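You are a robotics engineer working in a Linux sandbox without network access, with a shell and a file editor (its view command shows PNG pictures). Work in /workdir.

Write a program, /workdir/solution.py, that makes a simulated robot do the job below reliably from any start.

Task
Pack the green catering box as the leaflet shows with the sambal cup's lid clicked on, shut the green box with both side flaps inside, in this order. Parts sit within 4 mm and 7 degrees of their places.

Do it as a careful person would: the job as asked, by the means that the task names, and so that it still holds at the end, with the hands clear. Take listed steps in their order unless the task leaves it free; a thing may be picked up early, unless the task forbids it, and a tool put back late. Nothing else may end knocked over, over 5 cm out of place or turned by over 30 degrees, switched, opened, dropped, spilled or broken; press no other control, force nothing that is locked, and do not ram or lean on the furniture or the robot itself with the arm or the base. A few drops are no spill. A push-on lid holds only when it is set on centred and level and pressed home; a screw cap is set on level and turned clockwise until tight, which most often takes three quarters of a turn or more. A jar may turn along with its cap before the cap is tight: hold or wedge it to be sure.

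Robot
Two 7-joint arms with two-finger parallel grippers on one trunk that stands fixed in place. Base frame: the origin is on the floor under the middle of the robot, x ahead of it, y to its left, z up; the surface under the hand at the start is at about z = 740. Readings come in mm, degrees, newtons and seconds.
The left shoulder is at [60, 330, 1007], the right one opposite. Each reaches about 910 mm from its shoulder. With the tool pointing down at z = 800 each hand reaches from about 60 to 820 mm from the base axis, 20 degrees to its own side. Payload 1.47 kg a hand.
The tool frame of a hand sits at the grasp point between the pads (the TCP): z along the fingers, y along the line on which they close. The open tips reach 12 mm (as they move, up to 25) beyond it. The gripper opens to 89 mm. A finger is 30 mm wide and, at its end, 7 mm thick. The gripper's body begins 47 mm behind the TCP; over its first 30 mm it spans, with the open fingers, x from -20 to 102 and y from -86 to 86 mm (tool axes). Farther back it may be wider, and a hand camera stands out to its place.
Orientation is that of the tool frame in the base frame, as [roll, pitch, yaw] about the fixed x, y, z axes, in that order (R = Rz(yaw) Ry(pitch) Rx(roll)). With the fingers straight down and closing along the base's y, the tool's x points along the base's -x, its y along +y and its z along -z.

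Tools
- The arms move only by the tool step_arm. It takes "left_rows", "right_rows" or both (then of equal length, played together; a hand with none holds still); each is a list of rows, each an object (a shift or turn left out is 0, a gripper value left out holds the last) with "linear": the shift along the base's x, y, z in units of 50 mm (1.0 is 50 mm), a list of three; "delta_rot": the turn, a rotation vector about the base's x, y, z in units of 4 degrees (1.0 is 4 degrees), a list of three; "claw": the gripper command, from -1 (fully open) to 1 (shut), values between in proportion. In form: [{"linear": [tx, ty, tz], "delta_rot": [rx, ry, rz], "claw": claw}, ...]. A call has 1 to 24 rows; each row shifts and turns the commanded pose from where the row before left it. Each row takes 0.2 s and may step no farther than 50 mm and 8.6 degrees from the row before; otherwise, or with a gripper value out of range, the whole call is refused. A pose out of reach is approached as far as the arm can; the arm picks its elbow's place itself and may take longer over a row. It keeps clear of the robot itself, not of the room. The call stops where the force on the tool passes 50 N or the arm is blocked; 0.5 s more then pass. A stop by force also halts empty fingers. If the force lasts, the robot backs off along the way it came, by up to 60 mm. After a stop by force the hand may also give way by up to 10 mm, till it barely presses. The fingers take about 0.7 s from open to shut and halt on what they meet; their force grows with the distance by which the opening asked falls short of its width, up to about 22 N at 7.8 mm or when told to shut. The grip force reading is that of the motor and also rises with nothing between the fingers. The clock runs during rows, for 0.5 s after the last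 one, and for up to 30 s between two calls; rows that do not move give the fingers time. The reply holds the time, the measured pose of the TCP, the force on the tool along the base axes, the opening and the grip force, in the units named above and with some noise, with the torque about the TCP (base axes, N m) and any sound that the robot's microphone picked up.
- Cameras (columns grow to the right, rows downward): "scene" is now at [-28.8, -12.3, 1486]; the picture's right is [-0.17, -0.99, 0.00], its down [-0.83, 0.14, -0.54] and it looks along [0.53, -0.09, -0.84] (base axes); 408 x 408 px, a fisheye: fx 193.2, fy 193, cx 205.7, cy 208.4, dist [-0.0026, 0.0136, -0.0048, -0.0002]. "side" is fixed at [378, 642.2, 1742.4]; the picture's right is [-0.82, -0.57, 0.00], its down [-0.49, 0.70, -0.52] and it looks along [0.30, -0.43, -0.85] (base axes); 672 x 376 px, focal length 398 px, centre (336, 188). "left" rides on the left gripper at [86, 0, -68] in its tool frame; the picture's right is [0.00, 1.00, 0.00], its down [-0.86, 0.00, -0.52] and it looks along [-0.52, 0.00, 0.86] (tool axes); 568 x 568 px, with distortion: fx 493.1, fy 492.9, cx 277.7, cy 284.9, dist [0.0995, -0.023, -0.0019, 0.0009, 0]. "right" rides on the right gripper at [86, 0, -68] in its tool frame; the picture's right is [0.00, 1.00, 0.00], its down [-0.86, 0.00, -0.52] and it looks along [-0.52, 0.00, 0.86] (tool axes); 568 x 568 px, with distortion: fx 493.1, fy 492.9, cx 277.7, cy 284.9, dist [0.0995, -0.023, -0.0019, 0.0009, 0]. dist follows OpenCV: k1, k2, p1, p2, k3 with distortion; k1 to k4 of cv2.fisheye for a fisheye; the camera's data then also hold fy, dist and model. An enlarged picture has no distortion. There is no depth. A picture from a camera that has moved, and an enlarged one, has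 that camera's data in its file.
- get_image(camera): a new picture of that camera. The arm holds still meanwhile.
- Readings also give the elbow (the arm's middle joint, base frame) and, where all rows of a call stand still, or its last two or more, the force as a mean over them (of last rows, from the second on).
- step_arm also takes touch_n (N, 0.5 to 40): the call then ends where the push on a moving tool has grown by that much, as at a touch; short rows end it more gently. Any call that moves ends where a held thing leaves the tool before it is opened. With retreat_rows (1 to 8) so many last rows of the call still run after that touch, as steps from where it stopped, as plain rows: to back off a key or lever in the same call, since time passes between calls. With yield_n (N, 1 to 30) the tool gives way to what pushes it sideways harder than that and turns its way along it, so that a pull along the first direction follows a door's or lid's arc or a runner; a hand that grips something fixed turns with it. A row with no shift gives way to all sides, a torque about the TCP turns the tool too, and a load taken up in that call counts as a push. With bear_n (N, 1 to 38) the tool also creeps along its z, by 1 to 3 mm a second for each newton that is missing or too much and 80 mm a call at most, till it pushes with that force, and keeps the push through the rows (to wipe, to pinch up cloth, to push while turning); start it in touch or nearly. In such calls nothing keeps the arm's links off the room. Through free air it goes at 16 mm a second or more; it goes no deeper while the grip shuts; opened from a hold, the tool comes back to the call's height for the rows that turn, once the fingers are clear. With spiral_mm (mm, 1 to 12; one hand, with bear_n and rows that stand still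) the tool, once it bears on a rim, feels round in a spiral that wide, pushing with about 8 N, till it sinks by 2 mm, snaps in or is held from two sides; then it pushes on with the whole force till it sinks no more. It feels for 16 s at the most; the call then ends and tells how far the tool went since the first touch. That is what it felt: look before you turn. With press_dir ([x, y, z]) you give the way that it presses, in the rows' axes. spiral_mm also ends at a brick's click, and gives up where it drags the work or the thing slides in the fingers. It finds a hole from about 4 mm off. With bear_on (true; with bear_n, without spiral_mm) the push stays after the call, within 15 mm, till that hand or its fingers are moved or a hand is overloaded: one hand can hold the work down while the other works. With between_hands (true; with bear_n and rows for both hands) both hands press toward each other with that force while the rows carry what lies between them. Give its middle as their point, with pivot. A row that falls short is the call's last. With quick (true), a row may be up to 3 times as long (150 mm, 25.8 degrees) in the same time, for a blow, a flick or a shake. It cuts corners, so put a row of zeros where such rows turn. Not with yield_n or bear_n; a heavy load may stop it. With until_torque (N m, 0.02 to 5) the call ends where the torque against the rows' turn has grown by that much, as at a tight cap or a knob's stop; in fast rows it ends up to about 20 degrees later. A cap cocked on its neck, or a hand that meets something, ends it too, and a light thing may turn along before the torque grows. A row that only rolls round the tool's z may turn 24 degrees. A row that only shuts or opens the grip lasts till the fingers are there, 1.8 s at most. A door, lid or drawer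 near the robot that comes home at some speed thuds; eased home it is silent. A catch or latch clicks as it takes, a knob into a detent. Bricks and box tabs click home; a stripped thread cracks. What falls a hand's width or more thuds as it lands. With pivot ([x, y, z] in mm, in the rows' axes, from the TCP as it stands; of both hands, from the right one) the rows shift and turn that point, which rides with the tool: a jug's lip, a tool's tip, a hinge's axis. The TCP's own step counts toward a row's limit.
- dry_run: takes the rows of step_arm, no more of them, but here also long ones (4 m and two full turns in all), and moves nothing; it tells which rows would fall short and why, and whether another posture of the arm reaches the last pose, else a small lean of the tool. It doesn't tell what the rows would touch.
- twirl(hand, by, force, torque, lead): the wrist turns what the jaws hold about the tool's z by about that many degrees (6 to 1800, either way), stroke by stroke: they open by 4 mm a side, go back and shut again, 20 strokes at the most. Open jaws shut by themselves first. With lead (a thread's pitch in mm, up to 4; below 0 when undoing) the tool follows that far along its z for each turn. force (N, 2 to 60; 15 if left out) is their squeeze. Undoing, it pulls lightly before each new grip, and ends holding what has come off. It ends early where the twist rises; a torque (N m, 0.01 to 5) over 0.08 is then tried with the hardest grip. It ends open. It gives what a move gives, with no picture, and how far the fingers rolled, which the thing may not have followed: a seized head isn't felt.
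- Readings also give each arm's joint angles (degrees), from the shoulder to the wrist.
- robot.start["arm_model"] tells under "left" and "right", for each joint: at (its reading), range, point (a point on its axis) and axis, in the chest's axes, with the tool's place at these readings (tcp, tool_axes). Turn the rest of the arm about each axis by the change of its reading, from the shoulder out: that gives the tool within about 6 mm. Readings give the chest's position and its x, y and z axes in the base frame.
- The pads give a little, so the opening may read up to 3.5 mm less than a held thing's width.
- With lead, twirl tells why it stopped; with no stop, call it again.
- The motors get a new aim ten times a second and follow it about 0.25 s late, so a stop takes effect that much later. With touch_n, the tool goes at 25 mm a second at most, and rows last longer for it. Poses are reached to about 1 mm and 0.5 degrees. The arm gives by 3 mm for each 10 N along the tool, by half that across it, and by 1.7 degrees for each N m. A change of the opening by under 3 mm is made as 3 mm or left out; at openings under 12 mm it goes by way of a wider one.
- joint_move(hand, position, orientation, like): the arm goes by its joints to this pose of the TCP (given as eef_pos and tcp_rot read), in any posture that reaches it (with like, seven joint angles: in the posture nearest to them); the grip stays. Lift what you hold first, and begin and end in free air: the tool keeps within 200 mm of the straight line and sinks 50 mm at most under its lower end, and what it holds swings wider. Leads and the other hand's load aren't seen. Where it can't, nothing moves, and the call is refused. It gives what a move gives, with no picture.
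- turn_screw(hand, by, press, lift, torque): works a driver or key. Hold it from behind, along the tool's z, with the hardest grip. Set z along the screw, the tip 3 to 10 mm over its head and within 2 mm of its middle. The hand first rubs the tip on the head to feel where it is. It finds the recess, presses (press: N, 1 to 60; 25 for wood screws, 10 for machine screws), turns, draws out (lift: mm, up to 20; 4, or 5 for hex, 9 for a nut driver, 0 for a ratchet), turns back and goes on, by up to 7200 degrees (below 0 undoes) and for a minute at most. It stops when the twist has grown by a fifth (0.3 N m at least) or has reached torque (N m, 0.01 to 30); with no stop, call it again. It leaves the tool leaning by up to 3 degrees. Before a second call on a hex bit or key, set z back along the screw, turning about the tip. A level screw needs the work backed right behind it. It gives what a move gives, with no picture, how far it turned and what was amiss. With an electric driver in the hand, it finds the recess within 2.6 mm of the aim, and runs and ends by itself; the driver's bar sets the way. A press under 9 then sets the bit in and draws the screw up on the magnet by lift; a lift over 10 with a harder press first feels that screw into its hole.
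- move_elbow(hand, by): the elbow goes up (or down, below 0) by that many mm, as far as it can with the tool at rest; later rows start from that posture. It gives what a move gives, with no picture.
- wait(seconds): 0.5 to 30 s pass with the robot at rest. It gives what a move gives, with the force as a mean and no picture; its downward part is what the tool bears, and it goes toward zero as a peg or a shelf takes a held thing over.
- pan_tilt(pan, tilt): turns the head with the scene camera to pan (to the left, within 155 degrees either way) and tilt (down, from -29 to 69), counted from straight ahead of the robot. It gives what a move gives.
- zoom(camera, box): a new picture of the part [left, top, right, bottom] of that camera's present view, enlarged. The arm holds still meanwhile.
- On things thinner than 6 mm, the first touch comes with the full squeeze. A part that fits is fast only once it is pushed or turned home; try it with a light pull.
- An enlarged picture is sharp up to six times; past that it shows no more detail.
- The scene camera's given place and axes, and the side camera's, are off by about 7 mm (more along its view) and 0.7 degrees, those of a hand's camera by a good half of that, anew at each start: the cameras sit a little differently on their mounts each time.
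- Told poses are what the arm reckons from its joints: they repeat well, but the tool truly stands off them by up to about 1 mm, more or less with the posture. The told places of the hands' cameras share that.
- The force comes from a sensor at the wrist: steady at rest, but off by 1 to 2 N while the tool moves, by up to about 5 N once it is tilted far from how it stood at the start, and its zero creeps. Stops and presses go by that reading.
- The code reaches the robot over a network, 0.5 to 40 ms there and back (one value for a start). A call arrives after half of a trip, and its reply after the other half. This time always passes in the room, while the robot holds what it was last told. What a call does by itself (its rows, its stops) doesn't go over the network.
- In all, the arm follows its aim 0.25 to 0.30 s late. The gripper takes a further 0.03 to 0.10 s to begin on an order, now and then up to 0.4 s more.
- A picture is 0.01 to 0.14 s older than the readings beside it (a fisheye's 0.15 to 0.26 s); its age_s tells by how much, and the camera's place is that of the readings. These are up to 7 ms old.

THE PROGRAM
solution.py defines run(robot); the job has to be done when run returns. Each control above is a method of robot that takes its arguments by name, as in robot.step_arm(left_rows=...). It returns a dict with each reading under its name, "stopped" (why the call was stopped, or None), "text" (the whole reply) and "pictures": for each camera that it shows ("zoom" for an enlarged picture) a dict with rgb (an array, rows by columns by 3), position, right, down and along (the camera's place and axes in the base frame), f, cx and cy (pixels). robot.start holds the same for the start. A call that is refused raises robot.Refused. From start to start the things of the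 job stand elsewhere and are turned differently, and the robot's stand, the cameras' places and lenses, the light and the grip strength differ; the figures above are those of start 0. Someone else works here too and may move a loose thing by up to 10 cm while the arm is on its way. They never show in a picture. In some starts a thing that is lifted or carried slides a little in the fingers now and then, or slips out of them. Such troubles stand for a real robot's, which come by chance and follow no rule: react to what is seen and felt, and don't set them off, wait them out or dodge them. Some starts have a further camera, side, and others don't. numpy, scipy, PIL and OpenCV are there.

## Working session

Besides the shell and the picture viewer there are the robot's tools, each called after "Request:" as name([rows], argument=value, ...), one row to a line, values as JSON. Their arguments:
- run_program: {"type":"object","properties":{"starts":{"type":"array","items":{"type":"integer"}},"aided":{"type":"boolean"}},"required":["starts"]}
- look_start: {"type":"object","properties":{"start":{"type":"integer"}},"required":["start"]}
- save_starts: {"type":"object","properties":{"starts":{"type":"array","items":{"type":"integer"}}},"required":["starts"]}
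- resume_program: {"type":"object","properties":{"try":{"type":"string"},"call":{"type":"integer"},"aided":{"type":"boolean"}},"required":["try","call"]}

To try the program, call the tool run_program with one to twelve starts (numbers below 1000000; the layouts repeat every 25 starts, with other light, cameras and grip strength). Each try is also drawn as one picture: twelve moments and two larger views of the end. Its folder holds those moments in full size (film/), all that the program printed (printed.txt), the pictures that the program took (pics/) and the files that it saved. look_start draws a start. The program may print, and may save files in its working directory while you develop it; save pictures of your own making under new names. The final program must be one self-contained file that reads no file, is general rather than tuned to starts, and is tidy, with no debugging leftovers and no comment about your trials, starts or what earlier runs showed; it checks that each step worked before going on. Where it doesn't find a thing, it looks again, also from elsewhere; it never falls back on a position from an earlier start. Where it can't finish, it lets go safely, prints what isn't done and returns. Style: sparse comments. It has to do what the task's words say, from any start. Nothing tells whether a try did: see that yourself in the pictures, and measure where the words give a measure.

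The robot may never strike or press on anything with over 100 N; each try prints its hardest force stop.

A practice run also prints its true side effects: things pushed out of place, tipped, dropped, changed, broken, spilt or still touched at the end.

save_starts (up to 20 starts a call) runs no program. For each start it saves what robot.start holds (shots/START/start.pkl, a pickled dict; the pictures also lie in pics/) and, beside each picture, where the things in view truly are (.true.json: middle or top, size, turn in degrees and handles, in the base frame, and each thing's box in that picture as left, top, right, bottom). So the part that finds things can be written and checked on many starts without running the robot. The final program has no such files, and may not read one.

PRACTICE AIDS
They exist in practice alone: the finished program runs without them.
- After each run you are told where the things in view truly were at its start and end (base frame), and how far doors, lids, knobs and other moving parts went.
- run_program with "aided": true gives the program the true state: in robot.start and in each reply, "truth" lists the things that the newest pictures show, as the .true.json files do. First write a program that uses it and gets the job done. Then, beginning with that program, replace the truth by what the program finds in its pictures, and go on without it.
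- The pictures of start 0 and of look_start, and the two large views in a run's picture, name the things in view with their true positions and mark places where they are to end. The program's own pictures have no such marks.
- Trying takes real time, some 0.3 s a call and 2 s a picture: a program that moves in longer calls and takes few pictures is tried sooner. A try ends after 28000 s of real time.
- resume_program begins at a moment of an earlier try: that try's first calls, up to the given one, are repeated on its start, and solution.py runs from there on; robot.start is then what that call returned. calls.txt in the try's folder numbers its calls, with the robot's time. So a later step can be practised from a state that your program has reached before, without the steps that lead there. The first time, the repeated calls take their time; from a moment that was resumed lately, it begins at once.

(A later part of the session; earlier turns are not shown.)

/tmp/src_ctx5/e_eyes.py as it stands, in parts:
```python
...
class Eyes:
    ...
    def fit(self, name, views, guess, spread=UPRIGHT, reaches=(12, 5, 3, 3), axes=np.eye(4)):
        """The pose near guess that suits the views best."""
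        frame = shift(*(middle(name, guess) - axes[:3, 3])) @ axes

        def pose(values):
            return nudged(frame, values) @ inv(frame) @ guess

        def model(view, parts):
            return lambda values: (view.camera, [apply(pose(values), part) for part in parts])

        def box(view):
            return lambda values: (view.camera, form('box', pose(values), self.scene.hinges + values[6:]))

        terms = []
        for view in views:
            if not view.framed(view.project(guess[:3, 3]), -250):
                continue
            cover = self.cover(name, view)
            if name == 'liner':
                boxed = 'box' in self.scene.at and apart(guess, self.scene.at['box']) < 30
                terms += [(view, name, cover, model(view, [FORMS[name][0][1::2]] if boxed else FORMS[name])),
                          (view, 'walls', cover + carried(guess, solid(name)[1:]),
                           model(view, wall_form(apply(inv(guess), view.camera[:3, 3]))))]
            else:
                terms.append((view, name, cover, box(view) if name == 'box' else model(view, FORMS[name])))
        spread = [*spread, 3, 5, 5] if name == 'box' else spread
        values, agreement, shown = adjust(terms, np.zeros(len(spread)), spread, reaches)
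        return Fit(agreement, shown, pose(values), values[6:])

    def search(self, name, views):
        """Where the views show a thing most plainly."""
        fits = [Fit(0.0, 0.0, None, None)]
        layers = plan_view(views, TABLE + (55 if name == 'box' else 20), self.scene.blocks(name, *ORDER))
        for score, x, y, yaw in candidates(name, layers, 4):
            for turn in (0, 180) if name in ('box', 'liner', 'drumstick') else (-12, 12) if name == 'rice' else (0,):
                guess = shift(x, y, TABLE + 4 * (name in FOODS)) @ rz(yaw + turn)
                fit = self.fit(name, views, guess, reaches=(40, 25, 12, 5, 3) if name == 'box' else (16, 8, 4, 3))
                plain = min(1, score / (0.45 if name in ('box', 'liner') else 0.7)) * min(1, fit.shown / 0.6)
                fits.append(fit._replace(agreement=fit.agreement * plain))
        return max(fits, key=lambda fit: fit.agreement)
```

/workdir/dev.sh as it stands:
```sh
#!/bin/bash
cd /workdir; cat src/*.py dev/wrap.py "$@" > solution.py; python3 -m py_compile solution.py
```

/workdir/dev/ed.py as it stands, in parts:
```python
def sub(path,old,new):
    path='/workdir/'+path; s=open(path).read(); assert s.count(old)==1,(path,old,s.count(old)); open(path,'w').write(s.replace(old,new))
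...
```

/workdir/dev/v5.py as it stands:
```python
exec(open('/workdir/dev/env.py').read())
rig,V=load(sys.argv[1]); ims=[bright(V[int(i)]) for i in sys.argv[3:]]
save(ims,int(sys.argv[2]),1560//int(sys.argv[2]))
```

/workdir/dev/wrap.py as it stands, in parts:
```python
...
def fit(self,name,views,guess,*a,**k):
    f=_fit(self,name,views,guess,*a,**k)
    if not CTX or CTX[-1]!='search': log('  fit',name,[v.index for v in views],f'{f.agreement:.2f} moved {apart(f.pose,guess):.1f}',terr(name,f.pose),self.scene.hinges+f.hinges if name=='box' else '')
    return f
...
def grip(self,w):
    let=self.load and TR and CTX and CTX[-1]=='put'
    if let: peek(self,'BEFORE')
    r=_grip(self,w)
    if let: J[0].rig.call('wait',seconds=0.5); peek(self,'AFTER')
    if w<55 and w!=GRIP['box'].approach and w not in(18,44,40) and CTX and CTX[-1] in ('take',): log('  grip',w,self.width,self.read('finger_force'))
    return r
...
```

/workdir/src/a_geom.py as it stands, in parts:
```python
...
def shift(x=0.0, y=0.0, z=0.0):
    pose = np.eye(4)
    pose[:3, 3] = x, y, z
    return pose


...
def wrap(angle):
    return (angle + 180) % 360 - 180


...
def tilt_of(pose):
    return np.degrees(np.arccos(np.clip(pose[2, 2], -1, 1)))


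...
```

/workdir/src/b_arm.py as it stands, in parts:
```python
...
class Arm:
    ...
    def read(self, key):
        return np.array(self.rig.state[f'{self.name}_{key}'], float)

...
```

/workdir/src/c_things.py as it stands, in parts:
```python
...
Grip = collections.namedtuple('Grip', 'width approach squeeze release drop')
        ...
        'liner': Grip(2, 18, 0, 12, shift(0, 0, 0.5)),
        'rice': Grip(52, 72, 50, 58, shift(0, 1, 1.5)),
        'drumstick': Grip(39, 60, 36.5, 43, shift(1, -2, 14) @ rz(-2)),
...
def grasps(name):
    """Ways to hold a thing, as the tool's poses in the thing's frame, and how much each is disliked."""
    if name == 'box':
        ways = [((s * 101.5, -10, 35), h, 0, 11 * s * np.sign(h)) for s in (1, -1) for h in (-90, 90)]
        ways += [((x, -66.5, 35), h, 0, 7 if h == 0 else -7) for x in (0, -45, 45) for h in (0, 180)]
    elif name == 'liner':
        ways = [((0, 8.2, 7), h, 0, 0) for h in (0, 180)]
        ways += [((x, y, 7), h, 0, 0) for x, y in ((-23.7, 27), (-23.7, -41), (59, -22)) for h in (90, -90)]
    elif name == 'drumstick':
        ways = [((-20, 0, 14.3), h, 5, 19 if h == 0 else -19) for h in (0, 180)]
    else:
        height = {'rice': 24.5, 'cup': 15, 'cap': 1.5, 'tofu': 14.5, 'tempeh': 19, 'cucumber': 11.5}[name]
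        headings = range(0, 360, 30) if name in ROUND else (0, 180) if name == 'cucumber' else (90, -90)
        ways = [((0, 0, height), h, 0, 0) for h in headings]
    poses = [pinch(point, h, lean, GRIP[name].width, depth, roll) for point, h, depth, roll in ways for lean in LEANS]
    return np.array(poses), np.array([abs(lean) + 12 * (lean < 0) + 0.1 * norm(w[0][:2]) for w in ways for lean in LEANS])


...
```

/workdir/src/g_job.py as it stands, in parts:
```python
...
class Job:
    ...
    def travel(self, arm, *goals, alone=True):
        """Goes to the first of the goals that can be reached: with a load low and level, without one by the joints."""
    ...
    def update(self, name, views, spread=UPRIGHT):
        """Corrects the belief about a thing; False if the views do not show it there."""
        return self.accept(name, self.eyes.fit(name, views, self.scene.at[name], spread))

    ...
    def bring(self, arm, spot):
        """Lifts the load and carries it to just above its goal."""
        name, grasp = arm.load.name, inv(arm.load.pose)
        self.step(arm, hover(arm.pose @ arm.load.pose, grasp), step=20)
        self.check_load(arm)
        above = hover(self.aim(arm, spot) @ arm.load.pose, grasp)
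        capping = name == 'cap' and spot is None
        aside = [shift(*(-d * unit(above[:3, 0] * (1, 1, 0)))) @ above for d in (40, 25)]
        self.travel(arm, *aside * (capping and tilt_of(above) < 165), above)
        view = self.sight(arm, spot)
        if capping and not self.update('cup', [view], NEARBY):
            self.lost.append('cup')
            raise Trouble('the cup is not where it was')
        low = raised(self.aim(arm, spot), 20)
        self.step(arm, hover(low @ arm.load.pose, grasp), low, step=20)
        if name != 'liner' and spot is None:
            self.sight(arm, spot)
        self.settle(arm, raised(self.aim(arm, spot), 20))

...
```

```bash
cd /workdir && sed -n '/take rice/,$p' runs/032_start1/log.txt | cut -c1-220 | head -90; echo ======; sed -n '/take liner/,$p' runs/032_start5/log.txt | cut -c1-220 | head -130
```

```text
[121 176] take rice
[123 179]   fit rice [39] 0.82 moved 2.3 err [ 1.2 -2.7 -0. ] -0.0 
[126 182]   fit rice [40] 0.67 moved 2.4 err [ 1.1 -0.3  0. ] 0.1 
[130 186]   fit rice [41] 0.52 moved 2.3 err [0.7 2.  0. ] -0.7 
[131 187]   grip 50 50.7 2.4
[132 188]   took left 270/0 cost 25 width 50.7 force 2.5
[132 188] bring left
[133 189] STOP step_arm stopped in row 3 (left hand): the held thing left the tool; the commanded pose is now the measured one l[-8,43,0,77,0,59,-1] r[-6,-18,0,102,13,96,86]
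[134 189]   held 42 err [ 1.1 -1.4 39. ] -1.9 tilt 0 50.0 0.1 J3 -0.4
[134 189]   fit rice [42] 0.14 moved 3.5 err [ 1.   1.6 37.5] -1.9 
[137 190]   SLIP rice ['pack', 'bring'] from [703.1 418.2 744. ] at [703.1 418.4 782.7] lies [702.0, 418.0, 764.0] -81.0 tilt 0 [744.0, 784.0] box [467.   35.8]
[137 190] TROUBLE in bring the rice slipped out of the fingers
[137 190] TROUBLE in pack the rice slipped out of the fingers
[137 190] recover
[138 191] inspect
[144 202]   fit box [44, 45] 0.90 moved 0.2 err [ 0.   0.2 -0.5] -0.3 [104.5   2.5   0.7]
[144 202]   fit liner [44, 45] 0.65 moved 0.8 err [-0.1  0.  -0. ] 0.0 
[144 202]   fit drumstick [44, 45] 0.93 moved 0.5 err [-0.1  1.1 -0.5] -0.6 
[144 202] hunt rice
[148 207]   search rice 2 0.85 err [ 0.3 -0.7 -0. ] 0.2
[148 207] pack rice
[148 207] take rice
[150 210]   fit rice [48] 0.85 moved 1.2 err [ 0.9 -1.8 -0. ] -0.5 
[153 213]   fit rice [49] 0.70 moved 1.4 err [ 0.9 -0.4  0. ] -0.2 
[155 216] STOP step_arm stopped in row 5 (left hand): the force on the tool changed by as much as was asked; the commanded pose now lies on the row's line, as far along as the tool got l[-8,46,0,78,0,56,1] r[-6,-18,0,102
[155 216] TROUBLE in take stopped in row 5 (left hand): the force on the tool changed by as much as was asked; the commanded pose now lies on the row's line, as far along as the tool got
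[155 216] TROUBLE in pack stopped in row 5 (left hand): the force on the tool changed by as much as was asked; the commanded pose now lies on the row's line, as far along as the tool got
[155 216] recover
[156 217] inspect
[162 227]   fit box [50, 51] 0.88 moved 0.2 err [-0.  -0.  -0.5] -0.3 [105.    2.8   0.4]
[162 227]   fit liner [50, 51] 0.67 moved 0.3 err [-0.2  0.1 -0. ] 0.1 
[162 227]   fit drumstick [50, 51] 0.92 moved 0.2 err [-0.2  1.  -0.6] -0.6 
[162 227] pack rice
[162 227] take rice
[164 231]   fit rice [52] 0.29 moved 5.9 err [55.5  0.4  0. ] 1.0 
[164 231] TROUBLE in take the rice is not where it was
[164 231] TROUBLE in pack the rice is not where it was
[164 231] recover
[164 231] inspect
[168 239]   fit box [53, 54] 0.89 moved 0.1 err [-0.1 -0.1 -0.5] -0.3 [105.4   2.9   0.4]
[168 239]   fit liner [53, 54] 0.67 moved 0.0 err [-0.2  0.  -0. ] 0.1 
[168 239]   fit drumstick [53, 54] 0.93 moved 0.1 err [-0.3  1.  -0.5] -0.7 
[168 239] hunt rice
[172 244]   search rice 2 0.84 err [-0.  -1.3 -0. ] 0.3
[172 244] pack rice
[172 244] take rice
[174 247]   fit rice [57] 0.87 moved 0.9 err [ 0.7 -1.9 -0. ] 0.7 
[177 250]   fit rice [58] 0.81 moved 1.0 err [ 0.7 -1.   0. ] 0.5 
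[183 257]   fit rice [59] 0.51 moved 2.8 err [0.8 1.9 0. ] -0.5 
[184 258]   grip 50 51.1 3.1
[185 259]   took left 270/0 cost 21 width 51.1 force 3.0
[185 259] bring left
[186 260] STOP step_arm stopped in row 3 (left hand): the held thing left the tool; the commanded pose is now the measured one l[-2,44,-1,76,0,60,8] r[-6,-18,0,102,13,96,86]
[187 260]   held 60 err [ 0.2 -2.  39.1] -0.5 tilt 0 49.6 0.0 J3 -1.1
[187 260]   fit rice [60] 0.14 moved 2.6 err [ 0.1  0.1 37.9] -0.6 
[190 262]   SLIP rice ['pack', 'bring'] from [711.8 359.9 744. ] at [711.8 360.7 782.7] lies [710.0, 361.0, 764.0] -79.0 tilt 0 [744.0, 784.0] box [466.9  36.1]
[190 262] TROUBLE in bring the rice slipped out of the fingers
[190 262] TROUBLE in pack the rice slipped out of the fingers
[190 262] recover
[191 263] inspect
[197 273]   fit box [62, 63] 0.89 moved 0.2 err [-0.2  0.1 -0.5] -0.3 [105.4   3.3   0.4]
[197 273]   fit liner [62, 63] 0.67 moved 0.2 err [-0.2  0.2 -0. ] 0.0 
[197 273]   fit drumstick [62, 63] 0.93 moved 0.1 err [-0.3  1.1 -0.6] -0.6 
[197 273] hunt rice
[201 279]   search rice 2 0.81 err [ 0.  -0.7 -0. ] 1.4
[201 279] pack rice
[201 279] take rice
[203 282]   fit rice [66] 0.89 moved 1.0 err [ 0.6 -1.6 -0. ] 0.4 
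[206 284]   fit rice [67] 0.80 moved 1.2 err [ 0.7 -0.3  0. ] 0.5 
[211 290]   fit rice [68] 0.52 moved 2.6 err [0.6 2.3 0. ] -0.3 
[212 291]   grip 50 51.1 3.6
[213 292]   took left 270/0 cost 21 width 51.1 force 3.3
[213 292] bring left
[214 294] STOP step_arm stopped in row 3 (left hand): the held thing left the tool; the commanded pose is now the measured one l[-2,44,-1,76,1,60,8] r[-6,-18,0,102,13,96,86]
[215 294]   held 69 err [ 1.  -1.  42.6] -0.5 tilt 0 49.6 0.2 J3 -1.3
[215 294]   fit rice [69] 0.15 moved 3.7 err [ 0.9  1.9 41.1] -0.5 
[218 295]   SLIP rice ['pack', 'bring'] from [710.2 361.8 744. ] at [709.8 362.3 786.4] lies [709.0, 362.0, 764.0] -78.0 tilt 0 [744.0, 784.0] box [467.1  36.2]
[218 295] TROUBLE in bring the rice slipped out of the fingers
[218 295] TROUBLE in pack the rice slipped out of the fingers
[218 295] recover
[219 296] inspect
[225 306]   fit box [71, 72] 0.86 moved 0.4 err [ 0.2  0.2 -0.5] -0.3 [105.    3.5   0.7]
[225 306]   fit liner [71, 72] 0.62 moved 0.5 err [-0.3  0.1 -0. ] 0.0 
[225 306]   fit drumstick [71, 72] 0.92 moved 0.4 err [-0.   1.3 -0.9] -0.6 
[225 306] hunt rice
[229 312]   search rice 2 0.80 err [ 0.2 -0.3 -0. ] 1.5
[229 312] pack rice
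[229 312] take rice
[231 314]   fit rice [75] 0.89 moved 0.8 err [ 0.7 -0.9 -0. ] 0.6 
[234 318]   fit rice [76] 0.77 moved 1.2 err [ 1.   0.2 -0. ] 0.6 
======
[18 24] take liner
[21 46]   fit liner [8] 0.87 moved 0.4 err [ 0.3 -0.4 -0. ] -0.1 
[24 49]   fit liner [9] 0.79 moved 0.8 err [ 0.  -1.1 -0. ] -0.2 
[31 55]   grip 0 2.0 24.1
[32 56]   took left 90/0 cost 16 width 2.0 force 24.4
[32 56] bring left
[35 59]   held 11 err [-0.2 -1.6  0.6] -0.3 tilt 0 2.0 24.0 J3 -6.2
[39 63] put left
[41 65]   held 12 err [-0.2 -2.5  1. ] 0.2 tilt 0 2.0 24.3 J3 -5.8
[41 65]   BEFORE line[ 83.  412.3  -1.5]155 tilt 0 box [720.0, 20.0, 769.0] 70.0 line[ 83.  412.3  -1.5]155 lid -8.1 hand l 90/-0
[44 67]   held 13 err [-0.1 -1.2  0.9] 0.2 tilt 0 18.2 0.0 J3 -5.8
[44 67]   AFTER line[ 83.9 412.6  -1.5]155 tilt 0 box [720.0, 20.0, 769.0] 70.0 line[ 83.9 412.6  -1.5]155 lid -8.1 hand l 90/-0
[45 68] take box
[48 74]   fit box [14] 0.99 moved 0.5 err [-1.4 -0.  -0.5] 0.1 [104.5   0.4   0.4]
[51 77]   fit box [15, 14] 0.80 moved 0.0 err [-1.4 -0.  -0.5] 0.0 [104.5   0.4   0.3]
[56 82]   grip 0 1.7 23.8
[57 83]   took right 270/0 cost 32 width 1.7 force 23.6
[57 83] bring right
[61 91]   held 17 err [-1.8  0.2  0.5] -0.1 tilt 5 1.7 23.6 J3 35.1
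[65 95] put right
[66 96] STOP step_arm stopped in row 3 (right hand): the force on the tool changed by as much as was asked; the commanded pose now lies on the row's line, as far along as the tool got l[-4,-18,-2,102,12,96,86] r[26,45,33
[67 96]   held 18 err [-1.7 -0.2 -0.4] -0.2 tilt 4 1.7 23.2 J3 33.0
[70 98]   held 19 err [-0.8  1.7  5.6] 0.8 tilt 0 24.1 0.1 J3 33.0
[86 128]   fit box [20, 21, 22, 23, 24, 25] 0.56 moved 3.3 err [ 0.8 -0.8 -0.5] 0.4 [106.8  -2.1  -2.5]
[86 128]   fit liner [0, 1, 2, 3, 4, 5, 6, 7] 0.01 moved 0.3 err [71.5 26.4 -0. ] 0.0 
[86 128]   fit cap [0, 1, 2, 3, 4, 5, 6, 7] 0.97 moved 0.0 err [-0.7 -0.3  0. ]  
[86 128]   fit cup [0, 1, 2, 3, 4, 5, 6, 7] 0.97 moved 0.0 err [-0.2  0.2  0. ]  
[86 128]   fit tofu [0, 1, 2, 3, 4, 5, 6, 7] 0.89 moved 0.0 err [0.3 0.8 0.5] 0.1 
[86 128]   fit drumstick [0, 1, 2, 3, 4, 5, 6, 7] 0.95 moved 0.0 err [ 0.4 -1.2 -0. ] -0.3 
[86 128] calibrate
[86 128]   mounts [ 2.5  3.5 -1.5 -3.3  2.2 -6.2] [ 1.   2.9 -5.7 -1.6 -0.4  0.6] err [ 1.3 -0.3 -0.5] 0.4
[86 128] pack liner
[86 128] take liner
[89 134]   fit liner [26] 0.09 moved 6.6 err [65.1 27.3  0. ] 0.2 
[89 134] TROUBLE in take the liner is not where it was
[89 134] TROUBLE in pack the liner is not where it was
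[89 134] recover
[89 134] inspect
[94 143]   fit box [27, 28] 0.96 moved 0.4 err [ 1.5 -0.1 -0.5] 0.4 [113.1   0.2  -2. ]
[94 143] hunt liner
[99 154]   search liner 2 0.84 err [ 0.7  0.1 -0. ] 0.4
[99 154] pack liner
[99 154] take liner
[102 160]   fit liner [31] 0.90 moved 3.5 err [-0.9 -3.  -0. ] 0.3 
[105 168]   fit liner [32] 0.78 moved 2.7 err [ 1.3 -1.5 -0. ] 0.1 
[112 174]   grip 0 2.0 24.0
[113 175]   took left 0/12 cost 37 width 2.0 force 23.7
[113 175] bring left
[116 180]   held 34 err [-1.1 -0.2  6.1] -0.5 tilt 2 2.0 24.1 J3 12.3
[117 180]   fit box [35] 0.86 moved 3.5 err [ 5.   0.3 -0.5] 0.2 [114.8  -0.9   1.5]
[121 184] put left
[122 185] STOP step_arm stopped in row 3 (left hand): the force on the tool changed by as much as was asked; the commanded pose now lies on the row's line, as far along as the tool got l[25,24,12,121,10,28,-63] r[-6,-18,
[123 185]   held 36 err [-0.8  0.3  6.1] 0.4 tilt 0 2.0 24.3 J3 12.4
[123 185]   BEFORE line[ 2.   1.  -0.5]0 tilt 0 box [464.0, -1.0, 769.0] -91.0 line[ 2.   1.  -0.5]0 lid -18.8 hand l 0/12
[126 187]   held 37 err [-1.1 -0.8  5.9] 0.4 tilt 0 11.9 0.0 J3 12.4
[126 187]   AFTER line[ 2.   1.  -0.5]0 tilt 0 box [464.0, -1.0, 769.0] -91.0 line[ 2.   1.  -0.5]0 lid -18.9 hand l 0/12
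[127 189] inspect
[133 198]   fit box [38, 39] 0.68 moved 1.6 err [ 0.2 -0.8 -0.5] 0.6 [111.9   0.2   0.2]
[133 198]   fit liner [38, 39] 0.54 moved 2.0 err [-0.3 -0.6  0. ] 0.7 
[133 198] nudge liner
[133 198] take liner
[134 200]   grip 15 15.2 0.1
[137 205]   fit liner [40] 0.70 moved 2.5 err [-1.3  1.7 -0. ] 0.3 
[137 205]   fit liner [40] 0.72 moved 0.1 err [-1.3  1.5 -0. ] 0.3 
[141 210]   grip 0 2.0 24.5
[142 211]   took right 180/0 cost 8 width 2.0 force 24.6
[145 213] put right
[147 214]   held 42 err [-1.5  0.9  1.4] 0.3 tilt 0 2.0 24.3 J3 2.2
[147 214]   BEFORE line[-0.   2.  -0.5]0 tilt 0 box [465.0, -1.0, 769.0] -91.0 line[-0.   2.  -0.5]0 lid -19.1 hand r 180/-0
[150 216]   held 43 err [-1.6  0.1  1.3] 0.3 tilt 0 11.9 0.1 J3 2.0
[150 216]   AFTER line[-0.   2.  -0.5]0 tilt 0 box [465.0, -1.0, 769.0] -91.0 line[-0.   2.  -0.5]0 lid -19.1 hand r 180/-0
[151 218] inspect
[157 227]   fit box [44, 45] 0.97 moved 2.7 err [ 1.8  0.6 -0.5] 0.1 [114.    0.7   0.6]
[157 227]   fit liner [44, 45] 0.71 moved 1.3 err [ 1.1 -0.3 -0. ] 0.0 
[157 227] nudge liner
[157 227] take liner
[158 229]   grip 15 14.9 0.0
[160 232]   fit liner [46] 0.70 moved 2.7 err [-1.3  0.9 -0. ] -0.0 
[160 232]   fit liner [46] 0.72 moved 0.1 err [-1.3  0.8 -0. ] -0.0 
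[167 238]   grip 0 2.0 24.7
[168 239]   took right 180/0 cost 7 width 2.0 force 24.0
[171 242] put right
[173 242]   held 48 err [-1.5  0.5  1.1] 0.5 tilt 0 2.0 24.2 J3 2.5
[173 242]   BEFORE line[ 1.   1.  -0.5]0 tilt 0 box [467.0, -1.0, 769.0] -91.0 line[ 1.   1.  -0.5]0 lid -19.4 hand r 180/0
[176 244]   held 49 err [-1.3  0.7  1.2] 0.5 tilt 0 11.9 0.1 J3 2.4
[176 244]   AFTER line[ 1.   1.  -0.5]0 tilt 0 box [467.0, -1.0, 769.0] -91.0 line[ 1.   1.  -0.5]0 lid -19.4 hand r 180/0
[177 246] inspect
[183 256]   fit box [50, 51] 0.97 moved 2.2 err [ 1.6  0.3 -0.5] 0.0 [114.5   0.7   1.6]
[183 256]   fit liner [50, 51] 0.71 moved 1.0 err [ 1.   0.2 -0. ] 0.3 
[183 256]   RESULT line[ 1.   1.  -0.5]0 believed [1.  0.3] l[-6,-18,0,103,13,96,86] r[47,-10,0,141,-39,29,68]
[183 256] pack drumstick
[183 256] take drumstick
[186 261]   fit drumstick [52] 0.90 moved 1.4 err [-1.6 -0.1 -0. ] -0.3 
[189 267]   fit drumstick [53] 0.84 moved 1.7 err [-0.1 -0.7 -0. ] -0.1 
[195 272]   fit drumstick [54] 0.51 moved 0.8 err [-0.8 -0.5  0. ] -0.2 
[196 274]   grip 36.5 38.9 4.0
[197 275]   took left 0/0 cost 57 width 38.9 force 3.9
[197 275] bring left
[199 276]   held 55 err [-1.2  0.1  0.4] -0.1 tilt 0 38.9 4.0 J3 1.5
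[199 276]   fit drumstick [55] 0.70 moved 0.8 err [-0.3 -0.1 -0.5] 1.0 
[201 281]   held 56 err [-1.3 -1.3  2.7] -3.8 tilt 5 38.9 4.0 J3 13.7
[201 281]   fit drumstick [56] 0.53 moved 1.7 err [ 0.6 -1.8  3.6] -2.6 
[201 281]   fit liner [56] 0.70 moved 2.1 err [-0.6  1.6 -0. ] 0.0 
[203 283]   held 57 err [-1.7 -1.2  1.6] -3.8 tilt 5 38.9 4.4 J3 11.5
[203 283]   fit drumstick [57] 0.52 moved 1.3 err [ 0.1 -1.4  2.3] -2.4 
[203 283]   fit liner [57] 0.68 moved 2.9 err [-0.3 -1.3 -0. ] 0.2 
[206 285] put left
[208 286]   held 58 err [-2.3 -1.6  2.5] -3.8 tilt 5 38.9 4.3 J3 9.7
[208 286]   BEFORE drum[ 3.5  0.1 11.5]2 tilt 5 box [467.0, -1.0, 769.0] -91.0 line[ 1.   1.  -0.5]0 lid -19.4 hand l 0/-0
[211 288]   held 59 err [ 0.6 -3.1 14.3] -4.8 tilt 0 43.2 0.0 J3 10.2
[211 288]   AFTER drum[ 0.5  1.1 -0.5]3 tilt 0 box [467.0, -1.0, 769.0] -91.0 line[ 1.   1.  -0.5]0 lid -19.4 hand l 0/-0
[212 290] inspect
[218 300]   fit box [60, 61] 0.69 moved 0.1 err [ 0.3 -1.2 -0.5] -0.1 [114.9   0.7  -1.6]
[218 300]   fit liner [60, 61] 0.59 moved 0.8 err [-0.1 -0.5 -0. ] 0.3 
[218 300]   fit drumstick [60, 61] 0.70 moved 1.4 err [-0.4 -0.4  1.1] -0.1 
[218 300]   RESULT drum[ 0.5  1.1 -0.5]3 believed [1.2 2.7] l[47,-10,0,141,-39,29,68] r[-6,-18,0,103,13,96,85]
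[218 300] pack rice
[218 300] take rice
[220 304]   fit rice [62] 0.82 moved 2.2 err [ 0.6 -0.6 -0. ] 0.2 
[223 306]   fit rice [63] 0.79 moved 1.1 err [ 1.1  0.3 -0. ] 0.6 
[228 311]   fit rice [64] 0.67 moved 1.0 err [ 1.5  1.3 -0. ] 0.5 
[229 313]   grip 50 50.8 3.2
[230 314]   took left 270/0 cost 20 width 50.8 force 2.9
[230 314] bring left
[231 314] STOP step_arm stopped in row 3 (left hand): the held thing left the tool; the commanded pose is now the measured one l[-4,48,0,69,0,63,-2] r[-6,-18,0,103,13,96,85]
[232 314]   held 65 err [ 1.8 -0.6 45.5] -1.4 tilt 0 49.5 0.1 J3 -0.1
[232 314]   fit rice [65] 0.21 moved 2.5 err [ 1.8 -3.4 44.8] -1.4 
[235 316]   SLIP rice ['pack', 'bring'] from [727.6 374.1 744. ] at [728.8 374.8 789.7] lies [727.0, 374.0, 764.0] -87.0 tilt 0 [744.0, 784.0] box [465.8  -1.3]
[235 316] TROUBLE in bring the rice slipped out of the fingers
[235 316] TROUBLE in pack the rice slipped out of the fingers
```

```bash
cd /workdir && grep -h -A8 "take box" runs/02[1-4]_start*/log.txt | grep -E "took|held" | cut -c1-120 | head -40; grep -n "rice" /tmp/src_ctx5/c_things.py; grep -n "'box':" -A3 /tmp/src_ctx5/c_things.py; grep -n "name == 'box'" -A3 /tmp/src_ctx5/c_things.py;  sed -n '/take box/,$p' runs/032_start0/log.txt | head -14 | cut -c1-200
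```

```text
[26 57]   held 10 err [ 0.5 -2.6 -1.4] 0.5 tilt 1 1.5 23.7
[27 56]   held 10 err [-0.9 -0.7 -0.8] 0.4 tilt 0 0.3 17.1
[18 43]   took False left 0/0 cost 11 width 88.8 force 0.0
[29 55]   held 10 err [-0.5 -2.7 -0.7] -0.6 tilt 0 0.3 16.9 J3 -0.1
[30 57]   took True left 0/0 cost 13 width 0.3 force 17.1
[32 59]   held 11 err [ 1.4 -2.2 -0.7] -0.6 tilt 0 0.3 17.1 J3 10.8
[30 56]   held 10 err [-2.9  1.8  0.1] -0.4 tilt 0 0.5 23.0 J3 -0.6
[31 57]   took True right 180/0 cost 28 width 0.5 force 23.0
[33 63]   held 11 err [1.4 0.6 0.6] -0.1 tilt 0 0.5 23.4 J3 34.4
[30 65]   held 10 err [-1.  -0.6 -0.2] -0.5 tilt 0 0.4 17.5 J3 1.1
[31 67]   took True left 0/0 cost 21 width 0.4 force 16.8
[33 68]   held 11 err [-0.7 -0.1 -0. ] -0.1 tilt 0 0.4 17.6 J3 8.5
[30 53]   held 10 err [-3.   1.4 -0.6] -0.4 tilt 0 0.4 16.7 J3 -0.7
[31 55]   took True right 180/0 cost 9 width 0.4 force 16.7
[33 58]   held 11 err [-1.4  2.6 -0.3] 0.2 tilt 0 0.4 17.8 J3 18.5
[31 54]   held 10 err [ 1.1 -0.4 -0.8] 0.7 tilt 0 0.4 17.3 J3 1.0
[32 55]   took True left 0/0 cost 9 width 0.4 force 17.3
[34 57]   held 11 err [ 2.1  0.5 -0.5] 0.3 tilt 0 0.4 17.0 J3 9.9
[39 62]   held 12 err [ 1.6 -0.6 -0.4] 0.2 tilt 1 0.4 17.4 J3 10.0
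[29 55]   held 10 err [ 0.5 -0.8 -1.4] 0.4 tilt 1 1.5 24.0 J3 1.4
[30 57]   took True left 270/0 cost 29 width 1.5 force 23.0
[32 62]   held 11 err [ 0.4 -0.  -2.6] 0.1 tilt 1 1.5 23.7 J3 32.7
[31 54]   held 10 err [ 0.3 -0.3 -1.6] -0.2 tilt 1 1.6 23.4 J3 0.7
[32 55]   took True left 270/0 cost 20 width 1.6 force 23.2
[34 60]   held 11 err [-0.7  0.2 -1.5] -0.0 tilt 1 1.6 23.5 J3 31.2
[39 65]   held 12 err [-0.3 -0.5 -2.4] 0.6 tilt 1 1.6 23.5 J3 28.8
[31 62]   held 10 err [ 0.9  1.1 -0.3] -0.3 tilt 0 0.3 16.1 J3 1.5
[32 63]   took True left 0/0 cost 12 width 0.3 force 16.3
[34 67]   held 11 err [-0.5  0.7 -0.8] 0.3 tilt 0 0.3 16.3 J3 15.3
[39 72]   held 12 err [-1.  0. -1.] 0.2 tilt 0 0.3 16.6 J3 15.2
[34 60]   held 13 err [-1.3  0.9 -0.6] -0.1 tilt 0 0.3 20.1 J3 -1.0
[35 61]   took True right 180/0 cost 18 width 0.3 force 19.8
[37 66]   held 14 err [ 1.1  1.7 -0.7] -0.1 tilt 0 0.3 20.3 J3 26.8
[42 70]   held 15 err [ 1.5  1.5 -0.7] 0.1 tilt 0 0.3 20.3 J3 23.6
[31 61]   held 10 err [-1.3 -1.1 -0.3] 0.6 tilt 1 0.4 17.4 J3 1.1
[32 62]   took True left 0/0 cost 21 width 0.4 force 16.6
[34 64]   held 11 err [-1.  -0.3 -0.6] 0.2 tilt 1 0.4 17.4 J3 8.7
[38 68]   held 12 err [-0.9 -0.6 -0.8] 0.8 tilt 1 0.4 17.1 J3 8.6
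[30 53]   held 10 err [-2.  -1.1 -2. ] -1.1 tilt 1 1.7 23.6 J3 0.5
[31 54]   took True right 270/0 cost 18 width 1.7 force 23.3
15:SIZE = {'box': (211, 138, 57), 'liner': (176, 120, 26), 'rice': (54, 75, 40), 'drumstick': (98, 42, 32), 'cup': (40, 40, 30),
17:PLACE = {'liner': ('box', (0, 0, 1)), 'rice': ('liner', (-55.8, 17.7, 3)), 'drumstick': ('liner', (30.9, 33.5, 3)),
20:ORDER = ('liner', 'drumstick', 'rice', 'cup', 'cap', 'tofu', 'tempeh', 'cucumber')
23:FOODS = ('rice', 'drumstick', 'tofu', 'tempeh', 'cucumber')
121:        'rice': Grip(52, 72, 50, 57, (0, 0, 8)),
144:        height = {'rice': 17, 'cup': 15, 'cap': 1.5, 'tofu': 14.5, 'tempeh': 19, 'cucumber': 11.5}[name]
15:SIZE = {'box': (211, 138, 57), 'liner': (176, 120, 26), 'rice': (54, 75, 40), 'drumstick': (98, 42, 32), 'cup': (40, 40, 30),
16-        'cap': (45, 45, 10), 'tofu': (27, 56, 29), 'tempeh': (21, 57, 32), 'cucumber': (55, 26, 25)}
17-PLACE = {'liner': ('box', (0, 0, 1)), 'rice': ('liner', (-55.8, 17.7, 3)), 'drumstick': ('liner', (30.9, 33.5, 3)),
18-         'cup': ('liner', (0.4, -24.5, 3)), 'cap': ('cup', (0, 0, 23)), 'tofu': ('liner', (42.4, -25, 3)),
--
119:GRIP = {'box': Grip(1.6, 24, 0, 14, (0, 0, 0.5)),
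120-        'liner': Grip(2, 18, 0, 12, (0, 0, 0.5)),
121-        'rice': Grip(52, 72, 50, 57, (0, 0, 8)),
122-        'drumstick': Grip(39, 60, 36.5, 43, (0, 0, 14)),
--
135:    if name == 'box':
136-        ways = [((s * 101.5, -10, 35), h, 0, 11 * s * np.sign(h)) for s in (1, -1) for h in (-90, 90)]
137-        ways += [((x, -66.5, 35), h, 0, 7 if h == 0 else -7) for x in (0, -45, 45) for h in (0, 180)]
138-    elif name == 'liner':
78:        return box_blocks(*self.hinges) if name == 'box' else solid(name)
79-
80-    def blocks(self, *without):
81-        return [b for name, pose in self.at.items() if name not in without for b in carried(pose, self.shape(name))]
--
97:        if name == 'box' and self.packed:
98-            self.at.update({inside: pose @ inv(self.at[name]) @ self.at[inside] for inside in self.packed})
99-        self.at[name] = pose
100-        self.trodden.append(pose[:2, 3])
--
135:    if name == 'box':
136-        ways = [((s * 101.5, -10, 35), h, 0, 11 * s * np.sign(h)) for s in (1, -1) for h in (-90, 90)]
137-        ways += [((x, -66.5, 35), h, 0, 7 if h == 0 else -7) for x in (0, -45, 45) for h in (0, 180)]
138-    elif name == 'liner':
[18 25] take box
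[21 47]   fit box [8] 0.94 moved 0.7 err [ 1.4 -0.8 -0.5] -0.2 [104.6  -0.2   0.4]
[24 51]   fit box [9, 8] 0.93 moved 0.5 err [ 1.3 -1.3 -0.5] -0.3 [104.9  -0.3  -0.6]
[31 58]   grip 0 0.4 17.6
[33 60] TROUBLE in take the box is not between the fingers
[33 60] TROUBLE in set_box the box is not between the fingers
[33 60] recover
[34 61] hunt box
[39 67]   search box 2 0.91 err [ 0.9 -0.3 -0.5] -0.2
[39 67] set_box
[39 67] take box
[41 71]   fit box [13] 0.94 moved 0.4 err [ 1.3 -0.2 -0.5] -0.3 [106.9  -0.1   0.5]
[44 74]   fit box [14, 13] 0.93 moved 0.4 err [ 1.3 -0.6 -0.5] -0.4 [107.2   0.3  -0.6]
[51 81]   grip 0 0.4 17.1
```

```bash
cd /workdir && python3 dev/v5.py 032_start0 3 8 9 10 11 12 13
```

```text
(no output)
```

View /workdir/t.png

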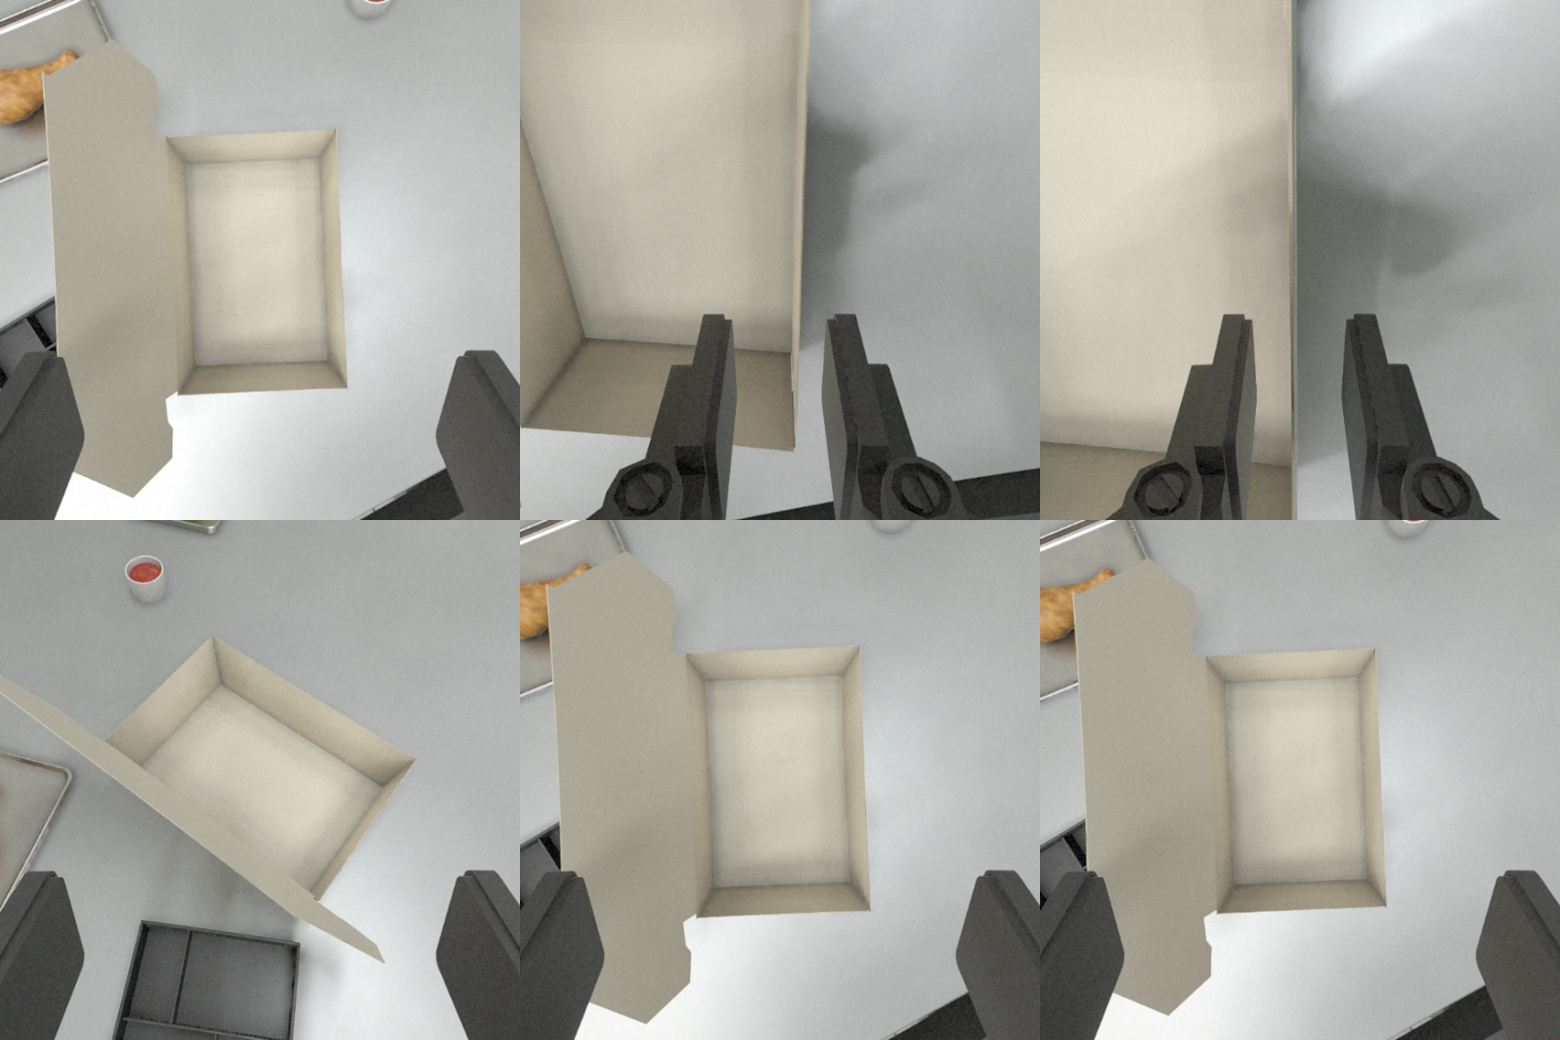

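```bash
cd /workdir
python3 - <<'EOF'
exec(open('/workdir/dev/ed.py').read())
sub('src/c_things.py',"'box': Grip(1.6, 24, 0, 14,","'box': Grip(0.4, 24, 0, 14,")
sub('src/c_things.py',"Grip(52, 72, 50, 58, shift(0, 1, 1.5))","Grip(52, 72, 50, 57, shift(0, 1, 8))")
sub('src/c_things.py',"'rice': 24.5","'rice': 17")
sub('src/g_job.py',"self.travel(arm, *aside * (capping and tilt_of(above) < 165), above)","self.travel(arm, *(aside if capping and tilt_of(above) < 165 else []), above)")
sub('src/g_job.py',"self.eyes.fit(name, views, self.scene.at[name], spread))","self.eyes.fit(name, views, self.scene.at[name], spread))")
sub('src/e_eyes.py',"        spread = [*spread, 3, 5, 5] if name == 'box' else spread\n","        if name == 'box':\n            spread, reaches = [*spread, 6, 5, 5], (24, *reaches)\n")
sub('src/e_eyes.py',"reaches=(40, 25, 12, 5, 3) if name == 'box' else (16, 8, 4, 3))","reaches=(40, 25, 12, 5, 3) if name == 'box' else (16, 8, 4, 3))")
sub('dev/wrap.py',"CTX[-1] in ('take',)","CTX[-1] in ('take','tuck_in','press_lid')")
EOF
./dev.sh
```

```text
(no output)
```

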